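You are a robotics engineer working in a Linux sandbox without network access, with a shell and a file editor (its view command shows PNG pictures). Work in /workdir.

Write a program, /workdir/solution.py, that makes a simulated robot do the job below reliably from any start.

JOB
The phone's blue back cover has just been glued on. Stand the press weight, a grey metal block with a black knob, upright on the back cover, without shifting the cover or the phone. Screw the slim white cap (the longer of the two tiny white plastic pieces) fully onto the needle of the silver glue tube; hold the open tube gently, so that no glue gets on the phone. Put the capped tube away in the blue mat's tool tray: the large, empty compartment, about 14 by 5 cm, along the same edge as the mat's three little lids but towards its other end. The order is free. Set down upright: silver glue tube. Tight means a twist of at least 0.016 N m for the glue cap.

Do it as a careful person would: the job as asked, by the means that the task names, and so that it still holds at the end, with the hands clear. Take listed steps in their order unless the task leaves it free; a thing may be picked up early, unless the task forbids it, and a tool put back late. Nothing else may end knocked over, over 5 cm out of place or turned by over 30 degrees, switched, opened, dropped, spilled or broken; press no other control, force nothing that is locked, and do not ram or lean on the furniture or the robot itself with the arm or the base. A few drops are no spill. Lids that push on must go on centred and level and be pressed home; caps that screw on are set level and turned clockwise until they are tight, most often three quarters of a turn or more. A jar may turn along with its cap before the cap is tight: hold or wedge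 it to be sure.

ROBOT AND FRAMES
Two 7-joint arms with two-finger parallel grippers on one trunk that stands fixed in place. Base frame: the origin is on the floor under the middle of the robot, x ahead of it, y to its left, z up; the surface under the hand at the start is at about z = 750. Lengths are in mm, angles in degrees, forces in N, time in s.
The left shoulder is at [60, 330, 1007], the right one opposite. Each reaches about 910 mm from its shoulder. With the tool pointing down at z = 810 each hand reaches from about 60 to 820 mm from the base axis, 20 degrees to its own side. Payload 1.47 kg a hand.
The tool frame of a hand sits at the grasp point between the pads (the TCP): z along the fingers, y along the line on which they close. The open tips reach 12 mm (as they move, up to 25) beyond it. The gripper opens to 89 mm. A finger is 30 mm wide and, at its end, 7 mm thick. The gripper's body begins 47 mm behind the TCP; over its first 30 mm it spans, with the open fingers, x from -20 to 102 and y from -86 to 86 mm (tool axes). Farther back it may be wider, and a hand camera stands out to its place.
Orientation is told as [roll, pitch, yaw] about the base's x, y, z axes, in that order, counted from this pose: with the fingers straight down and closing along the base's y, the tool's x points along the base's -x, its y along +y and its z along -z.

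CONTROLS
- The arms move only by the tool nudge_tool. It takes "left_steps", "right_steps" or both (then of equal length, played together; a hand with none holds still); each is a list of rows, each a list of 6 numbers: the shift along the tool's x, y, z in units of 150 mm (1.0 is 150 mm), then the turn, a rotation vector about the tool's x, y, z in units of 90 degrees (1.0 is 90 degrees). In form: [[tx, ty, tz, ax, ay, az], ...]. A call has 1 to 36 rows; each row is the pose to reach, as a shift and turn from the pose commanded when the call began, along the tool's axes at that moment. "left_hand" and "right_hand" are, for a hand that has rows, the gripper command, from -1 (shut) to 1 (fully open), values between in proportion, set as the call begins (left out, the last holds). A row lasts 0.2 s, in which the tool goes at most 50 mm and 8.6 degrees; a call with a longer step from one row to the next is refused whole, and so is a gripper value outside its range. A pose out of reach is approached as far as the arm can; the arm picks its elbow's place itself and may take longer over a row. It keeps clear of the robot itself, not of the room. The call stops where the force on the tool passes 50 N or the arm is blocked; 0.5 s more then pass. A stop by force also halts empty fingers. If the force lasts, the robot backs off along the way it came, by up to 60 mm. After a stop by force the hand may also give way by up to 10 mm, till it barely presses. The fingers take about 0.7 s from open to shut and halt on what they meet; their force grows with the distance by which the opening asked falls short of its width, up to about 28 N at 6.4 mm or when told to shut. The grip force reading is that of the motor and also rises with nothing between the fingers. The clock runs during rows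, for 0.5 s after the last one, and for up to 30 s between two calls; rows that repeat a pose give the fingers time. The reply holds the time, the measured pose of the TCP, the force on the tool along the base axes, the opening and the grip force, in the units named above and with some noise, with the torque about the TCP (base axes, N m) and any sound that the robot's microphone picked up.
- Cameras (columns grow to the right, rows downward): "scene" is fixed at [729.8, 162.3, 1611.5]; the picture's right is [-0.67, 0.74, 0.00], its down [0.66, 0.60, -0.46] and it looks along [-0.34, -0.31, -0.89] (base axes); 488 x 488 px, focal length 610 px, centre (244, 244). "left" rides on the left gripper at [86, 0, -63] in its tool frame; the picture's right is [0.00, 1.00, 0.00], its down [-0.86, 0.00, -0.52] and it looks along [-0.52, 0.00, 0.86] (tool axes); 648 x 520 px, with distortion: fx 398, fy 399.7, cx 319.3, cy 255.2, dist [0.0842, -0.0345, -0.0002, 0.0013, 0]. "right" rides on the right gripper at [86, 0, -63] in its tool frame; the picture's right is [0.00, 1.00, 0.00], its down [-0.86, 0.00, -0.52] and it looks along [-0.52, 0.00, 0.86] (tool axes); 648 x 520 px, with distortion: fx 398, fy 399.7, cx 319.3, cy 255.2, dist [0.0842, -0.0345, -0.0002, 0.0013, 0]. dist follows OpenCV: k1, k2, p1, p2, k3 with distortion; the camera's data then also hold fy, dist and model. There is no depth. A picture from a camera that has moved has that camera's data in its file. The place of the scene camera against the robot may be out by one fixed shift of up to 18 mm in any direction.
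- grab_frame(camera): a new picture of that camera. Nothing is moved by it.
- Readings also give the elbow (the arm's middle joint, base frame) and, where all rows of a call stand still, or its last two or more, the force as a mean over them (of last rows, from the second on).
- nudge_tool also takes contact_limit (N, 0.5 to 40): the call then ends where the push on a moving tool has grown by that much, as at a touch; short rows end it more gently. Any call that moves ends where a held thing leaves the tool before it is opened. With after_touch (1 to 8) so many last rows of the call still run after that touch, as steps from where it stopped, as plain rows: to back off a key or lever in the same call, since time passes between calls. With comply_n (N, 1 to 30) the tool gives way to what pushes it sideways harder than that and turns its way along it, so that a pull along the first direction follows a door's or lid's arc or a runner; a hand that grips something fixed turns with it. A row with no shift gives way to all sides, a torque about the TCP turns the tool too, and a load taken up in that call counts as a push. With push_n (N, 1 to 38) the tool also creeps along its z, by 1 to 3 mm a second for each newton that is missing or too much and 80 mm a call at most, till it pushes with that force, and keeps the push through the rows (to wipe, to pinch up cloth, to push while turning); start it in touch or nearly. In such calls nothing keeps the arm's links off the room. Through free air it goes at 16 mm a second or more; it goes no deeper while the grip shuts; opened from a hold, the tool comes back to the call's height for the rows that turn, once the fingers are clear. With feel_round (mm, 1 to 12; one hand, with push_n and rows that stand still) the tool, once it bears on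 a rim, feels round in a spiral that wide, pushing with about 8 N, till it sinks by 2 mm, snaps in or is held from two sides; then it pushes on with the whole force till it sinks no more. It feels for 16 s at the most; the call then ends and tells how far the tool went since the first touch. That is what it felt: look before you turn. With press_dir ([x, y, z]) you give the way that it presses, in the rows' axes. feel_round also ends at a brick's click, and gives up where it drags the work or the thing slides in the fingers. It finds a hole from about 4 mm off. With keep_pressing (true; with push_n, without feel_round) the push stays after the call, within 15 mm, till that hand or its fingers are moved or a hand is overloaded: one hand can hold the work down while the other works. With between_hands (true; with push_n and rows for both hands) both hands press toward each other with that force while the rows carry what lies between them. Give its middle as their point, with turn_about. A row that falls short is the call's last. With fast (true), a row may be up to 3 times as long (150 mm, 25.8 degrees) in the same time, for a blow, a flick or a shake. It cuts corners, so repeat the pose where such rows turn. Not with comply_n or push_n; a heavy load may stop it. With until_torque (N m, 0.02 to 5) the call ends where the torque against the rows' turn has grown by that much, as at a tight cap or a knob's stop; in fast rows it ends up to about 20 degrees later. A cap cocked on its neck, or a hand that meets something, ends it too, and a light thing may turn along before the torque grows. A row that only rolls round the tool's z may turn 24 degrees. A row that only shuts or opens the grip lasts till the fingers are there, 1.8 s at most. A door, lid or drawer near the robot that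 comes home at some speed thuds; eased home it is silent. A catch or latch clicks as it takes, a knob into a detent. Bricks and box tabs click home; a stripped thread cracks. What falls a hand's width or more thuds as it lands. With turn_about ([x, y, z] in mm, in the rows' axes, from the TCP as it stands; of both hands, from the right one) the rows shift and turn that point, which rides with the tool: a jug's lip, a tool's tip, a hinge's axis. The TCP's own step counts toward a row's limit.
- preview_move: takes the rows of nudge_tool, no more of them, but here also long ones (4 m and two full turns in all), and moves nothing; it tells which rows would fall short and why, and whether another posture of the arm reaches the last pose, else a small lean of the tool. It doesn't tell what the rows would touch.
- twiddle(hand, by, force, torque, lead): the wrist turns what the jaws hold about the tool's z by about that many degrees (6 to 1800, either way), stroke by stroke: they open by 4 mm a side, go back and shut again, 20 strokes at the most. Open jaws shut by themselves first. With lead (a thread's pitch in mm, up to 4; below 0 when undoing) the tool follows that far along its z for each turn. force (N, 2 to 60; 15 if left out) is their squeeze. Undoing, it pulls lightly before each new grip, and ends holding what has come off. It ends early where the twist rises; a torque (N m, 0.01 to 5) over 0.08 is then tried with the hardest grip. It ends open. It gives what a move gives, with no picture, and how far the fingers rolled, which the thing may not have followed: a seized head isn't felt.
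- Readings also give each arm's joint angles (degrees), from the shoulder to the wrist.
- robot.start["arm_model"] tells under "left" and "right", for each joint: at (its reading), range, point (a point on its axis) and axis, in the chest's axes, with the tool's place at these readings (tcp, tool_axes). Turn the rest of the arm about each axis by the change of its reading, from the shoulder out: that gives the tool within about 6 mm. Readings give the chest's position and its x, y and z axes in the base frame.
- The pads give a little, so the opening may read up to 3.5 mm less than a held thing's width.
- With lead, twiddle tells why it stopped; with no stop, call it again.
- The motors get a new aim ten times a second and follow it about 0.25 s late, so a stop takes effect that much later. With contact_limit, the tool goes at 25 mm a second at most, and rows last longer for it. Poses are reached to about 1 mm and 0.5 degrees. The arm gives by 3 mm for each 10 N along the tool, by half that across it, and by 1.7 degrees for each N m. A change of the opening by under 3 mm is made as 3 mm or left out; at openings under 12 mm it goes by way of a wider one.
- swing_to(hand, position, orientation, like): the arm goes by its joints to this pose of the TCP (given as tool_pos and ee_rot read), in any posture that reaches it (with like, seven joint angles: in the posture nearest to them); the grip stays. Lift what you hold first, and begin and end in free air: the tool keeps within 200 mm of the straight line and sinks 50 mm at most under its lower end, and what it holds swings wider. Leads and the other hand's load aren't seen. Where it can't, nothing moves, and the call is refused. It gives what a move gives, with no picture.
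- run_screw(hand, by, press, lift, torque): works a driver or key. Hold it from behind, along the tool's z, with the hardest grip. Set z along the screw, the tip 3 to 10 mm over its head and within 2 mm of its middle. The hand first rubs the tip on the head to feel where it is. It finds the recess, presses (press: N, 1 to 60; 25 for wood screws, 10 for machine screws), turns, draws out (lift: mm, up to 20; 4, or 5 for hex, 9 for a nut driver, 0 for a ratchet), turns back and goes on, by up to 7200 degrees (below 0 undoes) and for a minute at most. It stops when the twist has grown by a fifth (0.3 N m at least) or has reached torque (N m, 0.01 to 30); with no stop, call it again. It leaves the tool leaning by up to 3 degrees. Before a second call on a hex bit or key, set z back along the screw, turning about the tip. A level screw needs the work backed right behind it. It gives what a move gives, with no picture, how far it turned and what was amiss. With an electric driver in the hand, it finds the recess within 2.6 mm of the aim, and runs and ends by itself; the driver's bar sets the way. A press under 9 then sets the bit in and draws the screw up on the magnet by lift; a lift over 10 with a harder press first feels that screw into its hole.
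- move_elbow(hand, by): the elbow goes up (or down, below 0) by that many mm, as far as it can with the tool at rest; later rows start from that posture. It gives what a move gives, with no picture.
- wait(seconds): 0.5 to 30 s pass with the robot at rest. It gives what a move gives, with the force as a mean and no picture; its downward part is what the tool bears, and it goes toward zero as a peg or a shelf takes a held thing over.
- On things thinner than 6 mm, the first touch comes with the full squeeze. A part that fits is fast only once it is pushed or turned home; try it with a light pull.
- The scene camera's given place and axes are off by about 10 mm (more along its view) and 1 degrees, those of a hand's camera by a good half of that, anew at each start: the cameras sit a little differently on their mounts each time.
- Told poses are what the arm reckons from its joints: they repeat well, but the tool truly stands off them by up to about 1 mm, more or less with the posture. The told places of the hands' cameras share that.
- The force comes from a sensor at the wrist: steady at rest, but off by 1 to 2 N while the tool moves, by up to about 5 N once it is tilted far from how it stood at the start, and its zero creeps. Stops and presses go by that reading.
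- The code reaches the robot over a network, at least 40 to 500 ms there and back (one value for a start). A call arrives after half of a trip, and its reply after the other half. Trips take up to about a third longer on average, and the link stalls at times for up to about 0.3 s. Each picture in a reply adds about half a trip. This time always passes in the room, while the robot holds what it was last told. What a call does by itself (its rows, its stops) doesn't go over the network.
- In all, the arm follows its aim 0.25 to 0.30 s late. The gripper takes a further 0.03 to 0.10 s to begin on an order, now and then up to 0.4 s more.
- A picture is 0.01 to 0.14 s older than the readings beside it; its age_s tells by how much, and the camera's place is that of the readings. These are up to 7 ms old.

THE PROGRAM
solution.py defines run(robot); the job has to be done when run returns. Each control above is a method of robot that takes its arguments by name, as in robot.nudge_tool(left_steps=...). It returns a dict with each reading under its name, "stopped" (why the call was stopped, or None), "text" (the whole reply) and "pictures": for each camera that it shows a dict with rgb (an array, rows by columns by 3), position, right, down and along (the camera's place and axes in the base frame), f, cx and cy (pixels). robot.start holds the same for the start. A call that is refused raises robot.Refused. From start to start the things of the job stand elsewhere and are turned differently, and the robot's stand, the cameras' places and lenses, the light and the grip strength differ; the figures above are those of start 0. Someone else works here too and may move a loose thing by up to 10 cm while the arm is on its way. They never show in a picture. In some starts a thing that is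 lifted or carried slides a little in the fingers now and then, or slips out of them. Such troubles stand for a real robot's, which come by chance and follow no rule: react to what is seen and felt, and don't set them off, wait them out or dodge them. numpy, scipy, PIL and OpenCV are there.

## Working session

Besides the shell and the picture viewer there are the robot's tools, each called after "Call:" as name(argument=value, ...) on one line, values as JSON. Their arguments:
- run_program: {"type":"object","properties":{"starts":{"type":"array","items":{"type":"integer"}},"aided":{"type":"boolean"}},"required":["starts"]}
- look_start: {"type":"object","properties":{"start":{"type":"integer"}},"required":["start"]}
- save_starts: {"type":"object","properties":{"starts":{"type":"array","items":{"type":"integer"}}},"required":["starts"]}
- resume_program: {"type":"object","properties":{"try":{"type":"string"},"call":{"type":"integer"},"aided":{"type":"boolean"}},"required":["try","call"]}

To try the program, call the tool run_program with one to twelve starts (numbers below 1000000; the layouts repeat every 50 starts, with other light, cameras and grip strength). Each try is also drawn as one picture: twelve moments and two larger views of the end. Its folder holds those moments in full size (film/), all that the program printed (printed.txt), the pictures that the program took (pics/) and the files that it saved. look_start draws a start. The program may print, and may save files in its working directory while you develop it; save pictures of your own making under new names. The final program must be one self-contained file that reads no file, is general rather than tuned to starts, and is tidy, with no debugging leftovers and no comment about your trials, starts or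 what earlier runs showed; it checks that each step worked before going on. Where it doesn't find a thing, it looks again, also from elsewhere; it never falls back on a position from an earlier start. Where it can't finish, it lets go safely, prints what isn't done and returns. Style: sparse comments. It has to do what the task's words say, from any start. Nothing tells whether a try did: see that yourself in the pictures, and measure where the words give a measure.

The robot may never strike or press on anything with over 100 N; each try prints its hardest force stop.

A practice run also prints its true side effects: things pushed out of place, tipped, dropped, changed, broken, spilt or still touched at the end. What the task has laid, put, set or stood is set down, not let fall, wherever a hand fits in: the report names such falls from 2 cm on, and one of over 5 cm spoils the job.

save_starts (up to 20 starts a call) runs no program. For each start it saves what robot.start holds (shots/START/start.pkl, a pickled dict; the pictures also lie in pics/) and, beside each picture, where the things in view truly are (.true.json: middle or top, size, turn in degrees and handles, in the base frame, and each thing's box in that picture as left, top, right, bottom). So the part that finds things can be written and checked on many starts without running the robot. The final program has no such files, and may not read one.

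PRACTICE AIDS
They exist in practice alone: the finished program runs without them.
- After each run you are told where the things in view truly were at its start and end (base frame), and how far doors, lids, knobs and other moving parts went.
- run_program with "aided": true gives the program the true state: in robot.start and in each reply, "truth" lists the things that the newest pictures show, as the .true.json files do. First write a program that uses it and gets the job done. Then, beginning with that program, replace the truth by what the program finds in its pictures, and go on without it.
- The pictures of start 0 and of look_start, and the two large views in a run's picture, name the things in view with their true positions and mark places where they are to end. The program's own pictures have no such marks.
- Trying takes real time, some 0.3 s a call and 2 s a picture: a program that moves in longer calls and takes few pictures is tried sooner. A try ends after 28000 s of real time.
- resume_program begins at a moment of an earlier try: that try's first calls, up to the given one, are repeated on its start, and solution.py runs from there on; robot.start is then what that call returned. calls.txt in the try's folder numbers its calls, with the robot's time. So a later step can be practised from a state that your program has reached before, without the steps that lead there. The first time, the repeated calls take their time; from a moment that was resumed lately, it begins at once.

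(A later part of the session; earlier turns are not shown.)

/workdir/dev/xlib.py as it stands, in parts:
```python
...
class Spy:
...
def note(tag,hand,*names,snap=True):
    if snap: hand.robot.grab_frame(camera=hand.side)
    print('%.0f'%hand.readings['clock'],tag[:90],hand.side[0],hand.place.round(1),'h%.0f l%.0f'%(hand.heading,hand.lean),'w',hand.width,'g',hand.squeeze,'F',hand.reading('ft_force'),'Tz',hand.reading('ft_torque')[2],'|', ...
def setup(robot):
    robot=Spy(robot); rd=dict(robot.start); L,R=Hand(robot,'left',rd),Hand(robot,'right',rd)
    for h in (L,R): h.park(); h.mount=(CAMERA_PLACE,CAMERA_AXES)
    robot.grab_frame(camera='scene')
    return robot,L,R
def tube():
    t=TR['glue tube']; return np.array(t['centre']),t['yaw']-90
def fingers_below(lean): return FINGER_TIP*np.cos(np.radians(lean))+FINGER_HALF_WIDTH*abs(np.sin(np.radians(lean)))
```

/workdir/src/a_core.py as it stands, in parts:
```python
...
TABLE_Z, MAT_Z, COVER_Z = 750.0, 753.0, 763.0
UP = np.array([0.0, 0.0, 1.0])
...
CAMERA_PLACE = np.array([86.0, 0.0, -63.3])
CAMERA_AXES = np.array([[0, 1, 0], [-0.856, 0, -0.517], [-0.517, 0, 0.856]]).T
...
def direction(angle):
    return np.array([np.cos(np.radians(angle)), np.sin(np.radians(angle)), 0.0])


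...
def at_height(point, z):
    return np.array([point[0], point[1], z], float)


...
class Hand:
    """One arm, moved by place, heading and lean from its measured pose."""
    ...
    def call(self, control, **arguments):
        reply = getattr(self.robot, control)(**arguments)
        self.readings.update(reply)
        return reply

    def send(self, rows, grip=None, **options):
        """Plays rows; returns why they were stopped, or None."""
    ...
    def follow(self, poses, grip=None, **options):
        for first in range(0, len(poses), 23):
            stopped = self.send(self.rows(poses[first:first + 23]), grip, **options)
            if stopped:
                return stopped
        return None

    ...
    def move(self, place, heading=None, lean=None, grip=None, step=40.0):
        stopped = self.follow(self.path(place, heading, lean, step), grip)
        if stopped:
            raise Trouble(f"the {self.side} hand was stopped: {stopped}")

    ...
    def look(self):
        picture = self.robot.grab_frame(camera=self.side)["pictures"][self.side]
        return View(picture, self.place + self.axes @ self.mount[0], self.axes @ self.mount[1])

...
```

View /workdir/pics/m.png

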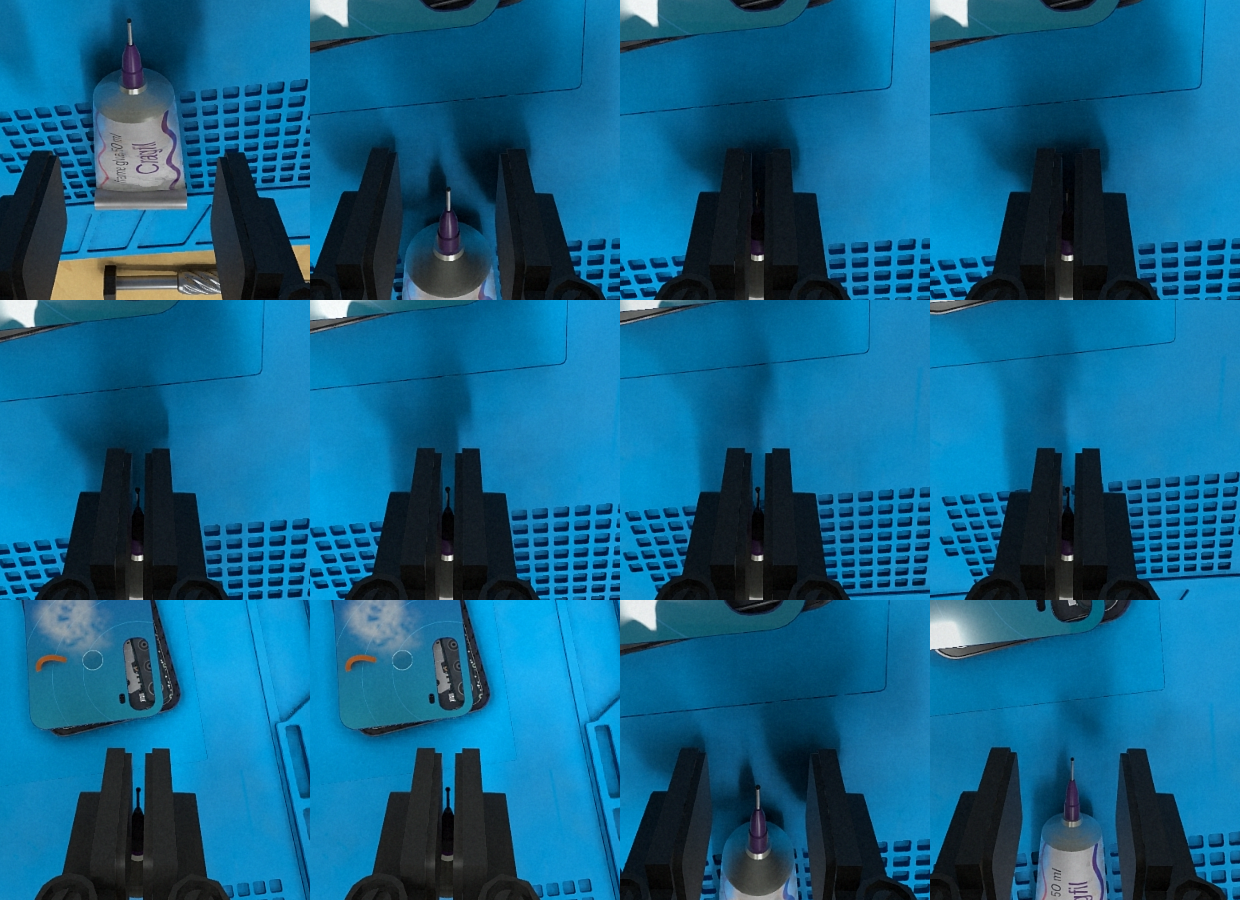

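```bash
cd /workdir; ls runs/026_start13; grep -l "cmd\|gentle" runs/*/printed.txt; for r in 012_start0 013_start0 014_start0 021_start0; do echo == $r; cut -c1-170 runs/$r/printed.txt | grep -v "stopped\|{" | head -32; done
```

```text
calls.txt
film
film.png
log.txt
pics
printed.txt
solution.py
runs/006_start0/printed.txt
runs/007_start0/printed.txt
runs/008_start0/printed.txt
runs/011_start0/printed.txt
runs/013_start0/printed.txt
runs/021_start0/printed.txt
== 012_start0
open 36.0
31 8.6 30.8 0.3 [-0.2, 0.0, 0.2]
31 9.7 30.8 0.1 [-0.2, 0.0, 0.2]
31 10.8 30.8 0.1 [-0.2, 0.0, 0.1]
open 34.8
30.2 13.0 30.4 1.4 [-0.1, 0.1, 0.1]
30.2 14.1 30.8 1.3 [-0.1, -0.1, 0.2]
30.2 15.3 30.8 1.0 [-0.1, 0.0, 0.2]
open 34.4
29.85 17.7 30.4 2.1 [0.2, 0.0, -0.1]
29.85 18.7 30.4 1.7 [0.2, 0.0, 0.1]
29.85 19.8 30.4 1.9 [0.2, 0.1, 0.1]
open 34.4
29.5 21.9 30.4 2.8 [0.1, 0.0, 0.1]
29.5 23.0 30.4 2.7 [0.1, 0.1, 0.1]
29.5 24.1 30.4 2.3 [0.1, 0.0, 0.1]
open 34.4
29.15 26.7 28.8 24.7 [0.0, 0.0, 0.1]
29.15 27.8 29.6 0.1 [0.0, 0.0, 0.0]
29.15 28.9 29.6 0.0 [0.0, 0.0, 0.0]
open 33.6
28.35 31.0 29.2 1.4 [0.0, 0.1, 0.0]
28.35 32.1 29.2 0.9 [0.1, 0.1, 0.0]
28.35 33.1 29.2 1.2 [0.0, 0.2, 0.0]
open 33.2
28 35.5 28.4 22.1 [0.0, -0.1, 0.0]
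28 36.5 28.0 0.5 [0.0, 0.1, 0.1]
28 37.6 28.0 0.8 [0.0, 0.1, 0.2]
open 32.0
27.2 40.0 27.6 2.0 [-0.1, 0.1, 0.1]
27.2 41.0 27.6 1.6 [0.0, 0.1, -0.1]
27.2 42.1 27.6 1.5 [0.0, 0.1, 0.1]
== 013_start0
cmd 48 [(48.4, 0.7), (48.4, 0.1), (48.4, 0.9), (48.4, 0.7)]
cmd 47.5 [(48.0, 1.6), (48.0, 1.4), (48.0, 2.0), (48.0, 1.6)]
cmd 47.2 [(48.0, 3.1), (48.0, 3.0), (48.0, 2.7), (48.0, 2.0)]
cmd 46.9 [(48.0, 2.7), (48.0, 2.3), (48.0, 2.9), (48.0, 2.6)]
cmd 46.6 [(48.0, 15.7), (48.0, 16.4), (48.0, 16.9), (48.0, 16.5)]
cmd 46.3 [(48.0, 16.3), (48.0, 16.6), (48.0, 16.7), (48.0, 17.5)]
cmd 46 [(48.0, 16.4), (48.0, 16.6), (48.0, 16.3), (48.0, 16.6)]
cmd 45.5 [(48.0, 16.8), (48.0, 16.8), (48.0, 16.7), (48.0, 16.2)]
cmd 45 [(48.0, 16.6), (48.0, 16.6), (48.0, 16.9), (48.0, 16.2)]
cmd 44 [(48.0, 16.7), (48.0, 16.7), (48.0, 16.5), (48.0, 16.9)]
cmd 43 [(48.0, 16.5), (48.0, 16.6), (48.0, 16.8), (48.0, 16.9)]
cmd 28.0 [(30.0, 4.7), (30.0, 4.4), (30.0, 5.1), (30.0, 5.2)]
cmd 28.3 [(30.0, 5.7), (30.0, 5.7), (30.0, 5.9), (30.0, 5.6)]
cmd 28.6 [(30.0, 4.1), (30.0, 3.4), (30.0, 4.3), (30.0, 4.0)]
cmd 28.8 [(30.0, 2.6), (30.0, 3.2), (30.0, 2.9), (30.0, 3.1)]
cmd 29.0 [(30.0, 2.9), (30.0, 3.1), (30.0, 2.9), (30.0, 3.3)]
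cmd 29.2 [(30.0, 2.8), (30.0, 3.2), (30.0, 2.9), (30.0, 2.9)]
cmd 29.4 [(30.0, 3.1), (30.0, 2.5), (30.0, 2.5), (30.0, 2.8)]
cmd 32.6 [(32.8, 0.1), (32.8, 0.0), (32.8, 0.0), (32.8, 0.0)]
cmd 32.3 [(32.4, 0.9), (32.4, 1.2), (32.4, 0.8), (32.4, 0.4)]
cmd 32 [(32.4, 0.4), (32.4, 0.1), (32.4, 0.5), (32.4, 0.3)]
cmd 31.7 [(32.0, 1.0), (32.0, 1.7), (32.0, 1.9), (32.0, 1.7)]
cmd 31.4 [(32.0, 2.1), (32.0, 3.0), (32.0, 2.5), (32.0, 2.4)]
cmd 31.1 [(32.0, 2.4), (32.0, 2.4), (32.0, 2.3), (32.0, 2.8)]
cmd 30.8 [(32.0, 2.8), (32.0, 2.8), (32.0, 2.8), (32.0, 3.1)]
cmd 30.5 [(30.8, 1.4), (30.8, 0.4), (30.8, 1.3), (30.8, 0.8)]
cmd 30.2 [(30.8, 0.4), (30.8, 0.0), (30.8, 0.1), (30.8, 0.3)]
== 014_start0
grip t 9.2 right [504.2, -94.1, 783.1] [0.0, -25.1, -99.0] F [0.1, 0.1, 0.2] T [0.0, 0.01, 0.0] w 28.0 g 0.1 q [71.1, 42.3, -42.4, 102.2, 9.6, 62.2, -54.1]
('glue tube', [502.0, -151.0, 766.0], 173.0, 90, [753.0, 780.0])
touch t 22.6 right [429.8, -100.4, 789.9] [0.1, 65.1, -89.8] F [-0.3, -0.3, 0.2] T [-0.01, -0.02, -0.04] w 28.0 g 0.0 q [37.4, 26.4, -32.3, 138.6, 93.2, 77.0, -159.2]
('glue tube', [502.0, -151.0, 766.0], 173.0, 90, [753.0, 780.0])
cap t 34.0 left [481.4, 153.0, 781.4] [0.1, 45.0, 95.2] F [0.0, -0.1, 0.2] T [0.03, 0.0, -0.04] w 8.0 g 27.4 q [29.9, 20.0, -23.2, 134.4, 80.2, 52.1, -143.3]
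('glue cap', [483.0, 139.0, 757.0], -175.0, 92, [752.0, 762.0])
('glue cap', [483.0, 139.0, 798.0], -175.0, 92, [793.0, 803.0])
over t 40.4 left [410.1, -85.3, 914.8] [-0.2, -45.1, 0.2] F [-0.1, 0.0, 0.2] T [0.01, 0.04, -0.01] w 8.0 g 27.6 q [64.4, 8.3, -4.0, 125.5, -66.0, 41.8, -69.2]
('glue cap', [434.0, -86.0, 901.0], 90.0, 1, [887.0, 914.0]) ('glue tube', [502.0, -151.0, 766.0], 173.0, 90, [753.0, 780.0])
== 021_start0
30.8 0.0
('glue tube', [497.0, -142.0, 766.0], 170.0, 90, [753.0, 780.0]) 14.691096518292785 31.2 1.2
cmd 28.3 [(30.4, 6.9), (30.4, 7.1), (30.4, 7.3)]
cmd 28.6 [(30.4, 7.6), (30.4, 7.9), (30.4, 8.3)]
cmd 28.8 [(30.8, 6.3), (30.8, 6.2), (30.8, 5.9)]
cmd 28.9 [(30.8, 6.2), (30.8, 5.9), (30.8, 5.5)]
cmd 29.0 [(30.8, 5.8), (30.8, 5.8), (30.8, 4.8)]
cmd 29.1 [(30.8, 6.1), (30.8, 5.9), (30.8, 5.9)]
cmd 29.2 [(30.8, 4.2), (30.8, 3.6), (30.8, 3.7)]
cmd 29.3 [(30.8, 3.9), (30.8, 3.5), (30.8, 4.1)]
cmd 29.4 [(30.8, 5.5), (30.8, 6.0), (30.8, 5.6)]
cmd 29.6 [(30.8, 3.8), (30.8, 3.7), (30.8, 4.0)]
cmd 29.3 [(30.8, 6.8), (30.8, 6.5), (30.8, 6.0)]
cmd 29.2 [(30.8, 4.1), (30.8, 4.1), (30.8, 4.0)]
cmd 29.1 [(30.8, 4.2), (30.8, 5.2), (30.8, 4.8)]
cmd 29.0 [(30.8, 6.5), (30.8, 6.1), (30.8, 5.9)]
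cmd 28.9 [(30.8, 6.3), (30.8, 5.8), (30.8, 5.7)]
cmd 28.8 [(30.8, 5.5), (30.8, 5.6), (30.8, 5.6)]
```

```bash
cd /workdir; cat > dev/g2.py <<'EOF'
def run(robot):
    robot=Spy(robot); rd=dict(robot.start); hand=Hand(robot,'right',rd); hand.mount=(CAMERA_PLACE,CAMERA_AXES)
    note('start',hand)
    for k in range(3):
        hand.call('wait',seconds=0.5); note('wait',hand,snap=False)
    for k in range(8):
        s=hand.follow([(hand.place+2.5*UP,hand.axes)]); note('lift %s'%s,hand)
EOF
cat src/a_core.py dev/xlib.py dev/g2.py > solution.py; sed -n 17,22p runs/025_start13/calls.txt
```

```text
17 24.4 s nudge_tool
18 24.4 s grab_frame
19 25.7 s nudge_tool
20 26.9 s nudge_tool
21 28.9 s nudge_tool
22 29.0 s grab_frame
```

Call:
resume_program(try="025_start13", call=23, aided=true)

```text
start 13: the program ran to its end; ended at 42 s after 20 calls; force stops 0; side effects: none; picture: runs/027_start13/film.png
truly, at the start (base frame, mm): press weight middle [754.0, -25.0, 776.0], turned 96.0 degrees; phone back cover middle [384.0, 25.0, 762.0], turned -90.0 degrees; glue tube middle [401.0, -112.0, 766.0], turned 171.0 degrees; mat tool tray top [522.0, -137.0, 753.0], turned -90.0 degrees; precision screwdriver middle [420.0, -297.0, 757.0], turned 81.0 degrees; screwdriver swivel cap middle [355.0, -286.0, 759.0], turned to 0.0 degrees (shut 0.0, open 360.0); silicone repair mat middle [410.0, -31.0, 754.0], turned -90.0 degrees; sensor ribbon middle [362.0, -18.0, 762.0]; glue cap middle [383.0, 139.0, 757.0], turned -175.0 degrees; opened phone middle [384.0, 25.0, 757.0], turned -83.0 degrees; metal opening pick middle [485.0, 105.0, 755.0], turned -90.0 degrees; dispensing tip middle [493.0, 151.0, 756.0], turned -144.0 degrees; steel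 parts dish middle [635.0, -285.0, 758.0], turned -90.0 degrees; middle mat lid middle [535.0, 116.0, 759.0], turned to -0.0 degrees (shut 0.0, open 150.0); right mat lid middle [535.0, 74.0, 759.0], turned to -0.0 degrees (shut 0.0, open 150.0); yellow spudger middle [540.0, 3.0, 757.0], turned -90.0 degrees
truly, at the end (base frame, mm): press weight middle [754.0, -25.0, 776.0], turned 96.0 degrees; phone back cover middle [384.0, 25.0, 762.0], turned -90.0 degrees; glue tube middle [399.0, -124.0, 766.0], turned 171.0 degrees; mat tool tray top [522.0, -137.0, 753.0], turned -90.0 degrees; silicone repair mat middle [410.0, -31.0, 754.0], turned -90.0 degrees; sensor ribbon middle [362.0, -18.0, 762.0]; opened phone middle [384.0, 25.0, 757.0], turned -83.0 degrees; plastic pry card middle [534.0, 3.0, 753.0], turned -90.0 degrees; yellow spudger middle [540.0, 3.0, 757.0], turned -90.0 degrees; screwdriver swivel cap middle [355.0, -286.0, 759.0], turned to 0.0 degrees (shut 0.0, open 360.0); precision screwdriver middle [420.0, -297.0, 757.0], turned 81.0 degrees; right mat lid middle [535.0, 74.0, 759.0], turned to -0.0 degrees (shut 0.0, open 150.0); metal opening pick middle [485.0, 105.0, 755.0], turned -90.0 degrees; stripper switch middle [538.0, 399.0, 801.0], slid to 0.0 (shut 0.0, open 8.0); holder thumb screw middle [446.0, 282.0, 772.0], turned to 0.0 degrees (shut 0.0, open 360.0); paste jar lid middle [323.0, 300.0, 769.0], turned -90.0 degrees
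truly, parts that move: screwdriver swivel cap turns from 0 (shut) to 360 (open) degrees: 0 at the start, 0 to 0 on the way, 0 at the end; middle mat lid turns from 0 (shut) to 150 (open) degrees: -0 at the start, -0 to -0 on the way, -0 at the end; right mat lid turns from 0 (shut) to 150 (open) degrees: -0 at the start, -0 to -0 on the way, -0 at the end; stripper switch slides from 0 (shut) to 8 (open) mm: 0 at the start, 0 to 0 on the way, 0 at the end; holder thumb screw turns from 0 (shut) to 360 (open) degrees: 0 at the start, 0 to 0 on the way, 0 at the end; holder backstop slides from 0 (shut) to 20 (open) mm: 0 at the start, 0 to 0 on the way, 0 at the end; sprung holder jaw slides from 0 (shut) to 24 (open) mm: -0 at the start, -0 to -0 on the way, -0 at the end; temperature dial turns from 0 (shut) to 240 (open) degrees: 0 at the start, 0 to 0 on the way, 0 at the end
```

Call:
resume_program(try="025_start13", call=20, aided=true)

```text
start 13: the program ran to its end; ended at 38 s after 20 calls; force stops 0; side effects: none; picture: runs/028_start13/film.png
truly, at the start (base frame, mm): press weight middle [754.0, -25.0, 776.0], turned 96.0 degrees; phone back cover middle [384.0, 25.0, 762.0], turned -90.0 degrees; glue tube middle [401.0, -112.0, 766.0], turned 171.0 degrees; mat tool tray top [522.0, -137.0, 753.0], turned -90.0 degrees; precision screwdriver middle [420.0, -297.0, 757.0], turned 81.0 degrees; screwdriver swivel cap middle [355.0, -286.0, 759.0], turned to 0.0 degrees (shut 0.0, open 360.0); silicone repair mat middle [410.0, -31.0, 754.0], turned -90.0 degrees; sensor ribbon middle [362.0, -18.0, 762.0]; glue cap middle [383.0, 139.0, 757.0], turned -175.0 degrees; opened phone middle [384.0, 25.0, 757.0], turned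 -83.0 degrees; metal opening pick middle [485.0, 105.0, 755.0], turned -90.0 degrees; dispensing tip middle [493.0, 151.0, 756.0], turned -144.0 degrees; steel parts dish middle [635.0, -285.0, 758.0], turned -90.0 degrees; middle mat lid middle [535.0, 116.0, 759.0], turned to -0.0 degrees (shut 0.0, open 150.0); right mat lid middle [535.0, 74.0, 759.0], turned to -0.0 degrees (shut 0.0, open 150.0); yellow spudger middle [540.0, 3.0, 757.0], turned -90.0 degrees
truly, at the end (base frame, mm): press weight middle [754.0, -25.0, 776.0], turned 96.0 degrees; phone back cover middle [384.0, 25.0, 762.0], turned -90.0 degrees; glue tube middle [400.0, -125.0, 766.0], turned 171.0 degrees; mat tool tray top [522.0, -137.0, 753.0], turned -90.0 degrees; silicone repair mat middle [410.0, -31.0, 754.0], turned -90.0 degrees; sensor ribbon middle [362.0, -18.0, 762.0]; opened phone middle [384.0, 25.0, 757.0], turned -83.0 degrees; plastic pry card middle [534.0, 3.0, 753.0], turned -90.0 degrees; yellow spudger middle [540.0, 3.0, 757.0], turned -90.0 degrees; screwdriver swivel cap middle [355.0, -286.0, 759.0], turned to 0.0 degrees (shut 0.0, open 360.0); precision screwdriver middle [420.0, -297.0, 757.0], turned 81.0 degrees; right mat lid middle [535.0, 74.0, 759.0], turned to -0.0 degrees (shut 0.0, open 150.0); metal opening pick middle [485.0, 105.0, 755.0], turned -90.0 degrees; stripper switch middle [538.0, 399.0, 801.0], slid to 0.0 (shut 0.0, open 8.0); glue cap middle [383.0, 139.0, 757.0], turned -175.0 degrees; holder thumb screw middle [446.0, 282.0, 772.0], turned to 0.0 degrees (shut 0.0, open 360.0)
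truly, parts that move: screwdriver swivel cap turns from 0 (shut) to 360 (open) degrees: 0 at the start, 0 to 0 on the way, 0 at the end; middle mat lid turns from 0 (shut) to 150 (open) degrees: -0 at the start, -0 to -0 on the way, -0 at the end; right mat lid turns from 0 (shut) to 150 (open) degrees: -0 at the start, -0 to -0 on the way, -0 at the end; stripper switch slides from 0 (shut) to 8 (open) mm: 0 at the start, 0 to 0 on the way, 0 at the end; holder thumb screw turns from 0 (shut) to 360 (open) degrees: 0 at the start, 0 to 0 on the way, 0 at the end; holder backstop slides from 0 (shut) to 20 (open) mm: 0 at the start, 0 to 0 on the way, 0 at the end; sprung holder jaw slides from 0 (shut) to 24 (open) mm: -0 at the start, -0 to -0 on the way, -0 at the end; temperature dial turns from 0 (shut) to 240 (open) degrees: 0 at the start, 0 to 0 on the way, 0 at the end
```

```bash
cd /workdir; cat runs/028_start13/log.txt
```

```text
27 start r [ 402.3 -106.   783. ] h81 l-25 w 30.4 g 4.4 F [-0.2 -0.1 -0.1] Tz 0.0 | [400, -126, 766] y171 t90
28 wait r [ 402.3 -106.   783. ] h81 l-25 w 30.4 g 3.5 F [-0.2 -0.1 -0.1] Tz 0.0 | [400, -126, 766] y171 t90
29 wait r [ 402.3 -106.   783. ] h81 l-25 w 30.4 g 3.8 F [-0.2 -0.1  0. ] Tz -0.01 | [400, -126, 766] y171 t90
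30 wait r [ 402.3 -106.   783. ] h81 l-25 w 30.4 g 3.7 F [-0.4 -0.1  0. ] Tz 0.0 | [400, -126, 766] y171 t90
31 lift None r [ 402.2 -106.2  785. ] h81 l-25 w 30.4 g 4.0 F [ 0.2  0.  -0.4] Tz -0.02 | [400, -126, 768] y171 t90
32 lift None r [ 402.1 -106.3  788.1] h81 l-25 w 30.4 g 3.7 F [ 0.   0.1 -0.5] Tz -0.02 | [399, -126, 771] y171 t90
33 lift None r [ 402.  -106.4  790.8] h81 l-25 w 30.4 g 0.0 F [ 0.  -0.4 -0.4] Tz -0.02 | [400, -125, 766] y171 t90
34 lift stopped in row 1 (right hand): the held thing left the tool; the commanded pose is no r [ 402.2 -106.   792.3] h81 l-25 w 28.5 g 0.1 F [-0.1 -0.1 -0.1] Tz -0.01 | [400, -125, 766] y171 t90
35 lift None r [ 402.5 -106.1  794.6] h81 l-25 w 28.5 g 0.1 F [0. 0. 0.] Tz -0.01 | [400, -125, 766] y171 t90
36 lift None r [ 402.3 -106.3  797.4] h81 l-25 w 28.5 g 0.1 F [0.  0.2 0.1] Tz -0.01 | [400, -125, 766] y171 t90
37 lift None r [ 402.6 -106.1  799.9] h81 l-25 w 28.5 g 0.1 F [-0.1  0.1  0. ] Tz -0.01 | [400, -125, 766] y171 t90
38 lift None r [ 402.1 -106.3  802.4] h81 l-25 w 28.5 g 0.1 F [ 0.1 -0.1 -0.1] Tz -0.03 | [400, -125, 766] y171 t90
```

```bash
cd /workdir; cat > dev/g3.py <<'EOF'
def run(robot):
    robot,L,hand=setup(robot)
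    lean=-12
    for k in range(3):
        c,a=tube(); along=direction(a); grasp=at_height(c+20*along,MAT_Z+fingers_below(lean)+1.5)
        hand.move(grasp+(40,40,0)[k]*UP,a,lean,grip=46,step=(40,40,10)[k]); hand.look()
    for w in (29.0,29.0,29.0,29.4,29.4,29.4,29.8,29.8,29.8,28.6,28.6,28.2,28.2,30.1,30.1,30.1,30.4,30.4,30.4):
        hand.send([[0]*6],w); a=(hand.width,hand.squeeze); hand.call('wait',seconds=0.5)
        note('cmd %.1f %s'%(w,a),hand)
        hand.send([[0]*6],38)
    hand.move(grasp+30*UP,lean=20,grip=46); note('end',hand)
EOF
cat src/a_core.py dev/xlib.py dev/g3.py > solution.py
```

```text
(no output)
```

Call:
run_program(starts=[13,0], aided=true)

```text
start 13: the program ran to its end; ended at 77 s after 87 calls; force stops 0; side effects: none; picture: runs/029_start13/film.png
truly, at the start (base frame, mm): press weight middle [754.0, -25.0, 776.0], turned 96.0 degrees; phone back cover middle [384.0, 25.0, 762.0], turned -90.0 degrees; glue tube middle [401.0, -112.0, 766.0], turned 171.0 degrees; mat tool tray top [522.0, -137.0, 753.0], turned -90.0 degrees; precision screwdriver middle [420.0, -297.0, 757.0], turned 81.0 degrees; screwdriver swivel cap middle [355.0, -286.0, 759.0], turned to 0.0 degrees (shut 0.0, open 360.0); silicone repair mat middle [410.0, -31.0, 754.0], turned -90.0 degrees; sensor ribbon middle [362.0, -18.0, 762.0]; glue cap middle [383.0, 139.0, 757.0], turned -175.0 degrees; opened phone middle [384.0, 25.0, 757.0], turned -83.0 degrees; metal opening pick middle [485.0, 105.0, 755.0], turned -90.0 degrees; dispensing tip middle [493.0, 151.0, 756.0], turned -144.0 degrees; steel parts dish middle [635.0, -285.0, 758.0], turned -90.0 degrees; middle mat lid middle [535.0, 116.0, 759.0], turned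 to -0.0 degrees (shut 0.0, open 150.0); right mat lid middle [535.0, 74.0, 759.0], turned to -0.0 degrees (shut 0.0, open 150.0); yellow spudger middle [540.0, 3.0, 757.0], turned -90.0 degrees
truly, at the end (base frame, mm): press weight middle [754.0, -25.0, 776.0], turned 96.0 degrees; phone back cover middle [384.0, 25.0, 762.0], turned -90.0 degrees; glue tube middle [403.0, -112.0, 766.0], turned 170.0 degrees; mat tool tray top [522.0, -137.0, 753.0], turned -90.0 degrees; silicone repair mat middle [410.0, -31.0, 754.0], turned -90.0 degrees; sensor ribbon middle [362.0, -18.0, 762.0]; opened phone middle [384.0, 25.0, 757.0], turned -83.0 degrees; plastic pry card middle [534.0, 3.0, 753.0], turned -90.0 degrees; yellow spudger middle [540.0, 3.0, 757.0], turned -90.0 degrees; screwdriver swivel cap middle [355.0, -286.0, 759.0], turned to 0.0 degrees (shut 0.0, open 360.0); precision screwdriver middle [420.0, -297.0, 757.0], turned 81.0 degrees; right mat lid middle [535.0, 74.0, 759.0], turned to -0.0 degrees (shut 0.0, open 150.0); metal opening pick middle [485.0, 105.0, 755.0], turned -90.0 degrees; glue cap middle [383.0, 139.0, 757.0], turned -175.0 degrees; stripper switch middle [538.0, 399.0, 801.0], slid to 0.0 (shut 0.0, open 8.0); middle mat lid middle [535.0, 116.0, 759.0], turned to -0.0 degrees (shut 0.0, open 150.0)
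truly, parts that move: screwdriver swivel cap turns from 0 (shut) to 360 (open) degrees: 0 at the start, 0 to 0 on the way, 0 at the end; middle mat lid turns from 0 (shut) to 150 (open) degrees: -0 at the start, -0 to -0 on the way, -0 at the end; right mat lid turns from 0 (shut) to 150 (open) degrees: -0 at the start, -0 to -0 on the way, -0 at the end; stripper switch slides from 0 (shut) to 8 (open) mm: 0 at the start, 0 to 0 on the way, 0 at the end; holder thumb screw turns from 0 (shut) to 360 (open) degrees: 0 at the start, 0 to 0 on the way, 0 at the end; holder backstop slides from 0 (shut) to 20 (open) mm: 0 at the start, 0 to 0 on the way, 0 at the end; sprung holder jaw slides from 0 (shut) to 24 (open) mm: -0 at the start, -0 to -0 on the way, -0 at the end; temperature dial turns from 0 (shut) to 240 (open) degrees: 0 at the start, 0 to 0 on the way, 0 at the end

start 0: the program ran to its end; ended at 76 s after 87 calls; force stops 0; side effects: none; picture: runs/029_start0/film.png
truly, at the start (base frame, mm): press weight middle [718.0, -95.0, 776.0], turned 63.0 degrees; phone back cover middle [484.0, 25.0, 762.0], turned -90.0 degrees; glue tube middle [501.0, -112.0, 766.0], turned 171.0 degrees; mat tool tray top [622.0, -137.0, 753.0], turned -90.0 degrees; glue cap middle [483.0, 139.0, 757.0], turned -175.0 degrees; paste jar lid middle [423.0, 300.0, 769.0], turned -90.0 degrees; stained wipe middle [458.0, 271.0, 754.0], its own corners [[463.0, 239.0, 750.0], [457.0, 232.0, 751.0], [450.0, 239.0, 752.0], [450.0, 248.0, 753.0]], 31% lying open; solder paste jar middle [423.0, 300.0, 760.0], turned -90.0 degrees; holder thumb screw middle [546.0, 282.0, 772.0], turned to 0.0 degrees (shut 0.0, open 360.0); opened phone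 middle [484.0, 25.0, 757.0], turned -83.0 degrees; screwdriver swivel cap middle [455.0, -286.0, 759.0], turned to 0.0 degrees (shut 0.0, open 360.0); dispensing tip middle [593.0, 151.0, 756.0], turned -144.0 degrees; holder backstop middle [546.0, 282.0, 760.0], slid to 0.0 (shut 0.0, open 20.0); metal opening pick middle [585.0, 105.0, 755.0], turned -90.0 degrees; sensor ribbon middle [462.0, -18.0, 762.0]; precision screwdriver middle [520.0, -297.0, 757.0], turned 81.0 degrees
truly, at the end (base frame, mm): press weight middle [718.0, -95.0, 776.0], turned 63.0 degrees; phone back cover middle [484.0, 25.0, 762.0], turned -90.0 degrees; glue tube middle [501.0, -111.0, 766.0], turned 171.0 degrees; mat tool tray top [622.0, -137.0, 753.0], turned -90.0 degrees; silicone repair mat middle [510.0, -31.0, 754.0], turned -90.0 degrees; sensor ribbon middle [462.0, -18.0, 762.0]; opened phone middle [484.0, 25.0, 757.0], turned -83.0 degrees; plastic pry card middle [634.0, 3.0, 753.0], turned -90.0 degrees; yellow spudger middle [640.0, 3.0, 757.0], turned -90.0 degrees; precision screwdriver middle [520.0, -297.0, 757.0], turned 81.0 degrees; right mat lid middle [635.0, 74.0, 759.0], turned to -0.0 degrees (shut 0.0, open 150.0); metal opening pick middle [585.0, 105.0, 755.0], turned -90.0 degrees; glue cap middle [483.0, 139.0, 757.0], turned -175.0 degrees; paste jar lid middle [423.0, 300.0, 769.0], turned -90.0 degrees; middle mat lid middle [635.0, 116.0, 759.0], turned to -0.0 degrees (shut 0.0, open 150.0); solder paste jar middle [423.0, 300.0, 760.0], turned -90.0 degrees
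truly, parts that move: holder thumb screw turns from 0 (shut) to 360 (open) degrees: 0 at the start, 0 to 0 on the way, 0 at the end; screwdriver swivel cap turns from 0 (shut) to 360 (open) degrees: 0 at the start, 0 to 0 on the way, 0 at the end; holder backstop slides from 0 (shut) to 20 (open) mm: 0 at the start, 0 to 0 on the way, 0 at the end; stripper switch slides from 0 (shut) to 8 (open) mm: 0 at the start, 0 to 0 on the way, 0 at the end; sprung holder jaw slides from 0 (shut) to 24 (open) mm: -0 at the start, -0 to -0 on the way, -0 at the end; charger switch slides from 0 (shut) to 10 (open) mm: 0 at the start, 0 to 0 on the way, 0 at the end; right mat lid turns from 0 (shut) to 150 (open) degrees: -0 at the start, -0 to -0 on the way, -0 at the end; middle mat lid turns from 0 (shut) to 150 (open) degrees: -0 at the start, -0 to -0 on the way, -0 at the end
```

```bash
cd /workdir; for s in 13 0; do cut -d' ' -f1-5 runs/029_start$s/log.txt | paste - <(grep -o ' w .* F\|| .*' runs/029_start$s/log.txt | paste - -); done
```

```text
13 cmd 29.0 (31.6, 7.0)	 w 31.6 g 6.4 F	| [402, -112, 766] y171 t90
16 cmd 29.0 (31.6, 6.8)	 w 31.6 g 7.2 F	| [402, -112, 766] y171 t90
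19 cmd 29.0 (31.6, 5.7)	 w 31.6 g 5.6 F	| [402, -112, 766] y171 t90
23 cmd 29.4 (31.6, 5.7)	 w 31.6 g 6.2 F	| [402, -112, 766] y171 t90
26 cmd 29.4 (31.6, 5.8)	 w 31.6 g 5.5 F	| [402, -112, 766] y171 t90
29 cmd 29.4 (31.6, 6.2)	 w 31.6 g 5.8 F	| [402, -112, 766] y171 t90
32 cmd 29.8 (31.6, 6.4)	 w 31.6 g 5.2 F	| [402, -112, 766] y171 t90
36 cmd 29.8 (31.6, 4.9)	 w 31.6 g 5.1 F	| [402, -112, 766] y171 t90
39 cmd 29.8 (31.6, 3.7)	 w 31.6 g 3.8 F	| [402, -112, 766] y171 t90
43 cmd 28.6 (31.6, 8.2)	 w 31.6 g 7.9 F	| [402, -112, 766] y171 t90
46 cmd 28.6 (31.6, 7.4)	 w 31.6 g 7.8 F	| [402, -112, 766] y171 t90
49 cmd 28.2 (31.6, 7.5)	 w 31.6 g 7.8 F	| [402, -111, 767] y171 t90
52 cmd 28.2 (31.6, 9.9)	 w 31.6 g 9.5 F	| [403, -112, 766] y170 t90
56 cmd 30.1 (31.6, 4.3)	 w 31.6 g 4.5 F	| [402, -112, 766] y171 t90
59 cmd 30.1 (31.6, 5.9)	 w 31.6 g 5.8 F	| [402, -112, 766] y170 t90
62 cmd 30.1 (32.0, 3.8)	 w 32.0 g 3.6 F	| [402, -112, 766] y170 t90
66 cmd 30.4 (31.6, 5.5)	 w 31.6 g 5.2 F	| [402, -112, 766] y170 t90
70 cmd 30.4 (32.0, 3.8)	 w 32.0 g 3.2 F	| [402, -112, 766] y170 t90
73 cmd 30.4 (32.0, 3.9)	 w 32.0 g 4.5 F	| [402, -112, 766] y170 t90
76 end r [404. 	 w 45.6 g 0.0 F	| [403, -112, 766] y170 t90
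13 cmd 29.0 (31.6, 7.8)	 w 31.6 g 7.3 F	| [502, -112, 766] y171 t90
16 cmd 29.0 (31.6, 9.7)	 w 31.6 g 9.6 F	| [502, -112, 766] y171 t90
20 cmd 29.0 (32.0, 7.9)	 w 32.0 g 7.5 F	| [502, -111, 766] y171 t90
23 cmd 29.4 (32.0, 7.2)	 w 32.0 g 7.2 F	| [502, -111, 766] y171 t90
26 cmd 29.4 (32.0, 7.5)	 w 32.0 g 7.8 F	| [502, -111, 766] y171 t90
29 cmd 29.4 (32.0, 8.0)	 w 32.0 g 7.6 F	| [502, -111, 766] y171 t90
32 cmd 29.8 (32.0, 7.9)	 w 32.0 g 8.3 F	| [502, -111, 766] y171 t90
36 cmd 29.8 (32.0, 6.6)	 w 32.0 g 6.1 F	| [502, -111, 766] y171 t90
39 cmd 29.8 (32.0, 6.3)	 w 32.0 g 5.9 F	| [502, -111, 766] y171 t90
42 cmd 28.6 (31.6, 10.3)	 w 31.6 g 10.2 F	| [502, -111, 766] y171 t90
46 cmd 28.6 (31.6, 11.0)	 w 31.6 g 11.1 F	| [502, -111, 766] y171 t90
50 cmd 28.2 (31.6, 10.2)	 w 31.6 g 10.6 F	| [502, -111, 766] y171 t90
53 cmd 28.2 (31.6, 10.0)	 w 31.6 g 10.0 F	| [502, -111, 766] y171 t90
56 cmd 30.1 (32.0, 3.7)	 w 32.0 g 4.2 F	| [502, -111, 766] y171 t90
59 cmd 30.1 (32.0, 5.8)	 w 32.0 g 4.7 F	| [501, -111, 766] y171 t90
63 cmd 30.1 (32.0, 5.5)	 w 32.0 g 5.8 F	| [501, -111, 766] y171 t90
66 cmd 30.4 (32.0, 3.7)	 w 32.0 g 3.6 F	| [501, -111, 766] y171 t90
69 cmd 30.4 (32.0, 6.1)	 w 32.0 g 5.5 F	| [501, -111, 766] y171 t90
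73 cmd 30.4 (32.0, 3.9)	 w 32.0 g 3.7 F	| [501, -111, 766] y171 t90
76 end r [504.4 -92.5	 w 45.6 g 0.0 F	| [501, -111, 766] y171 t90
```

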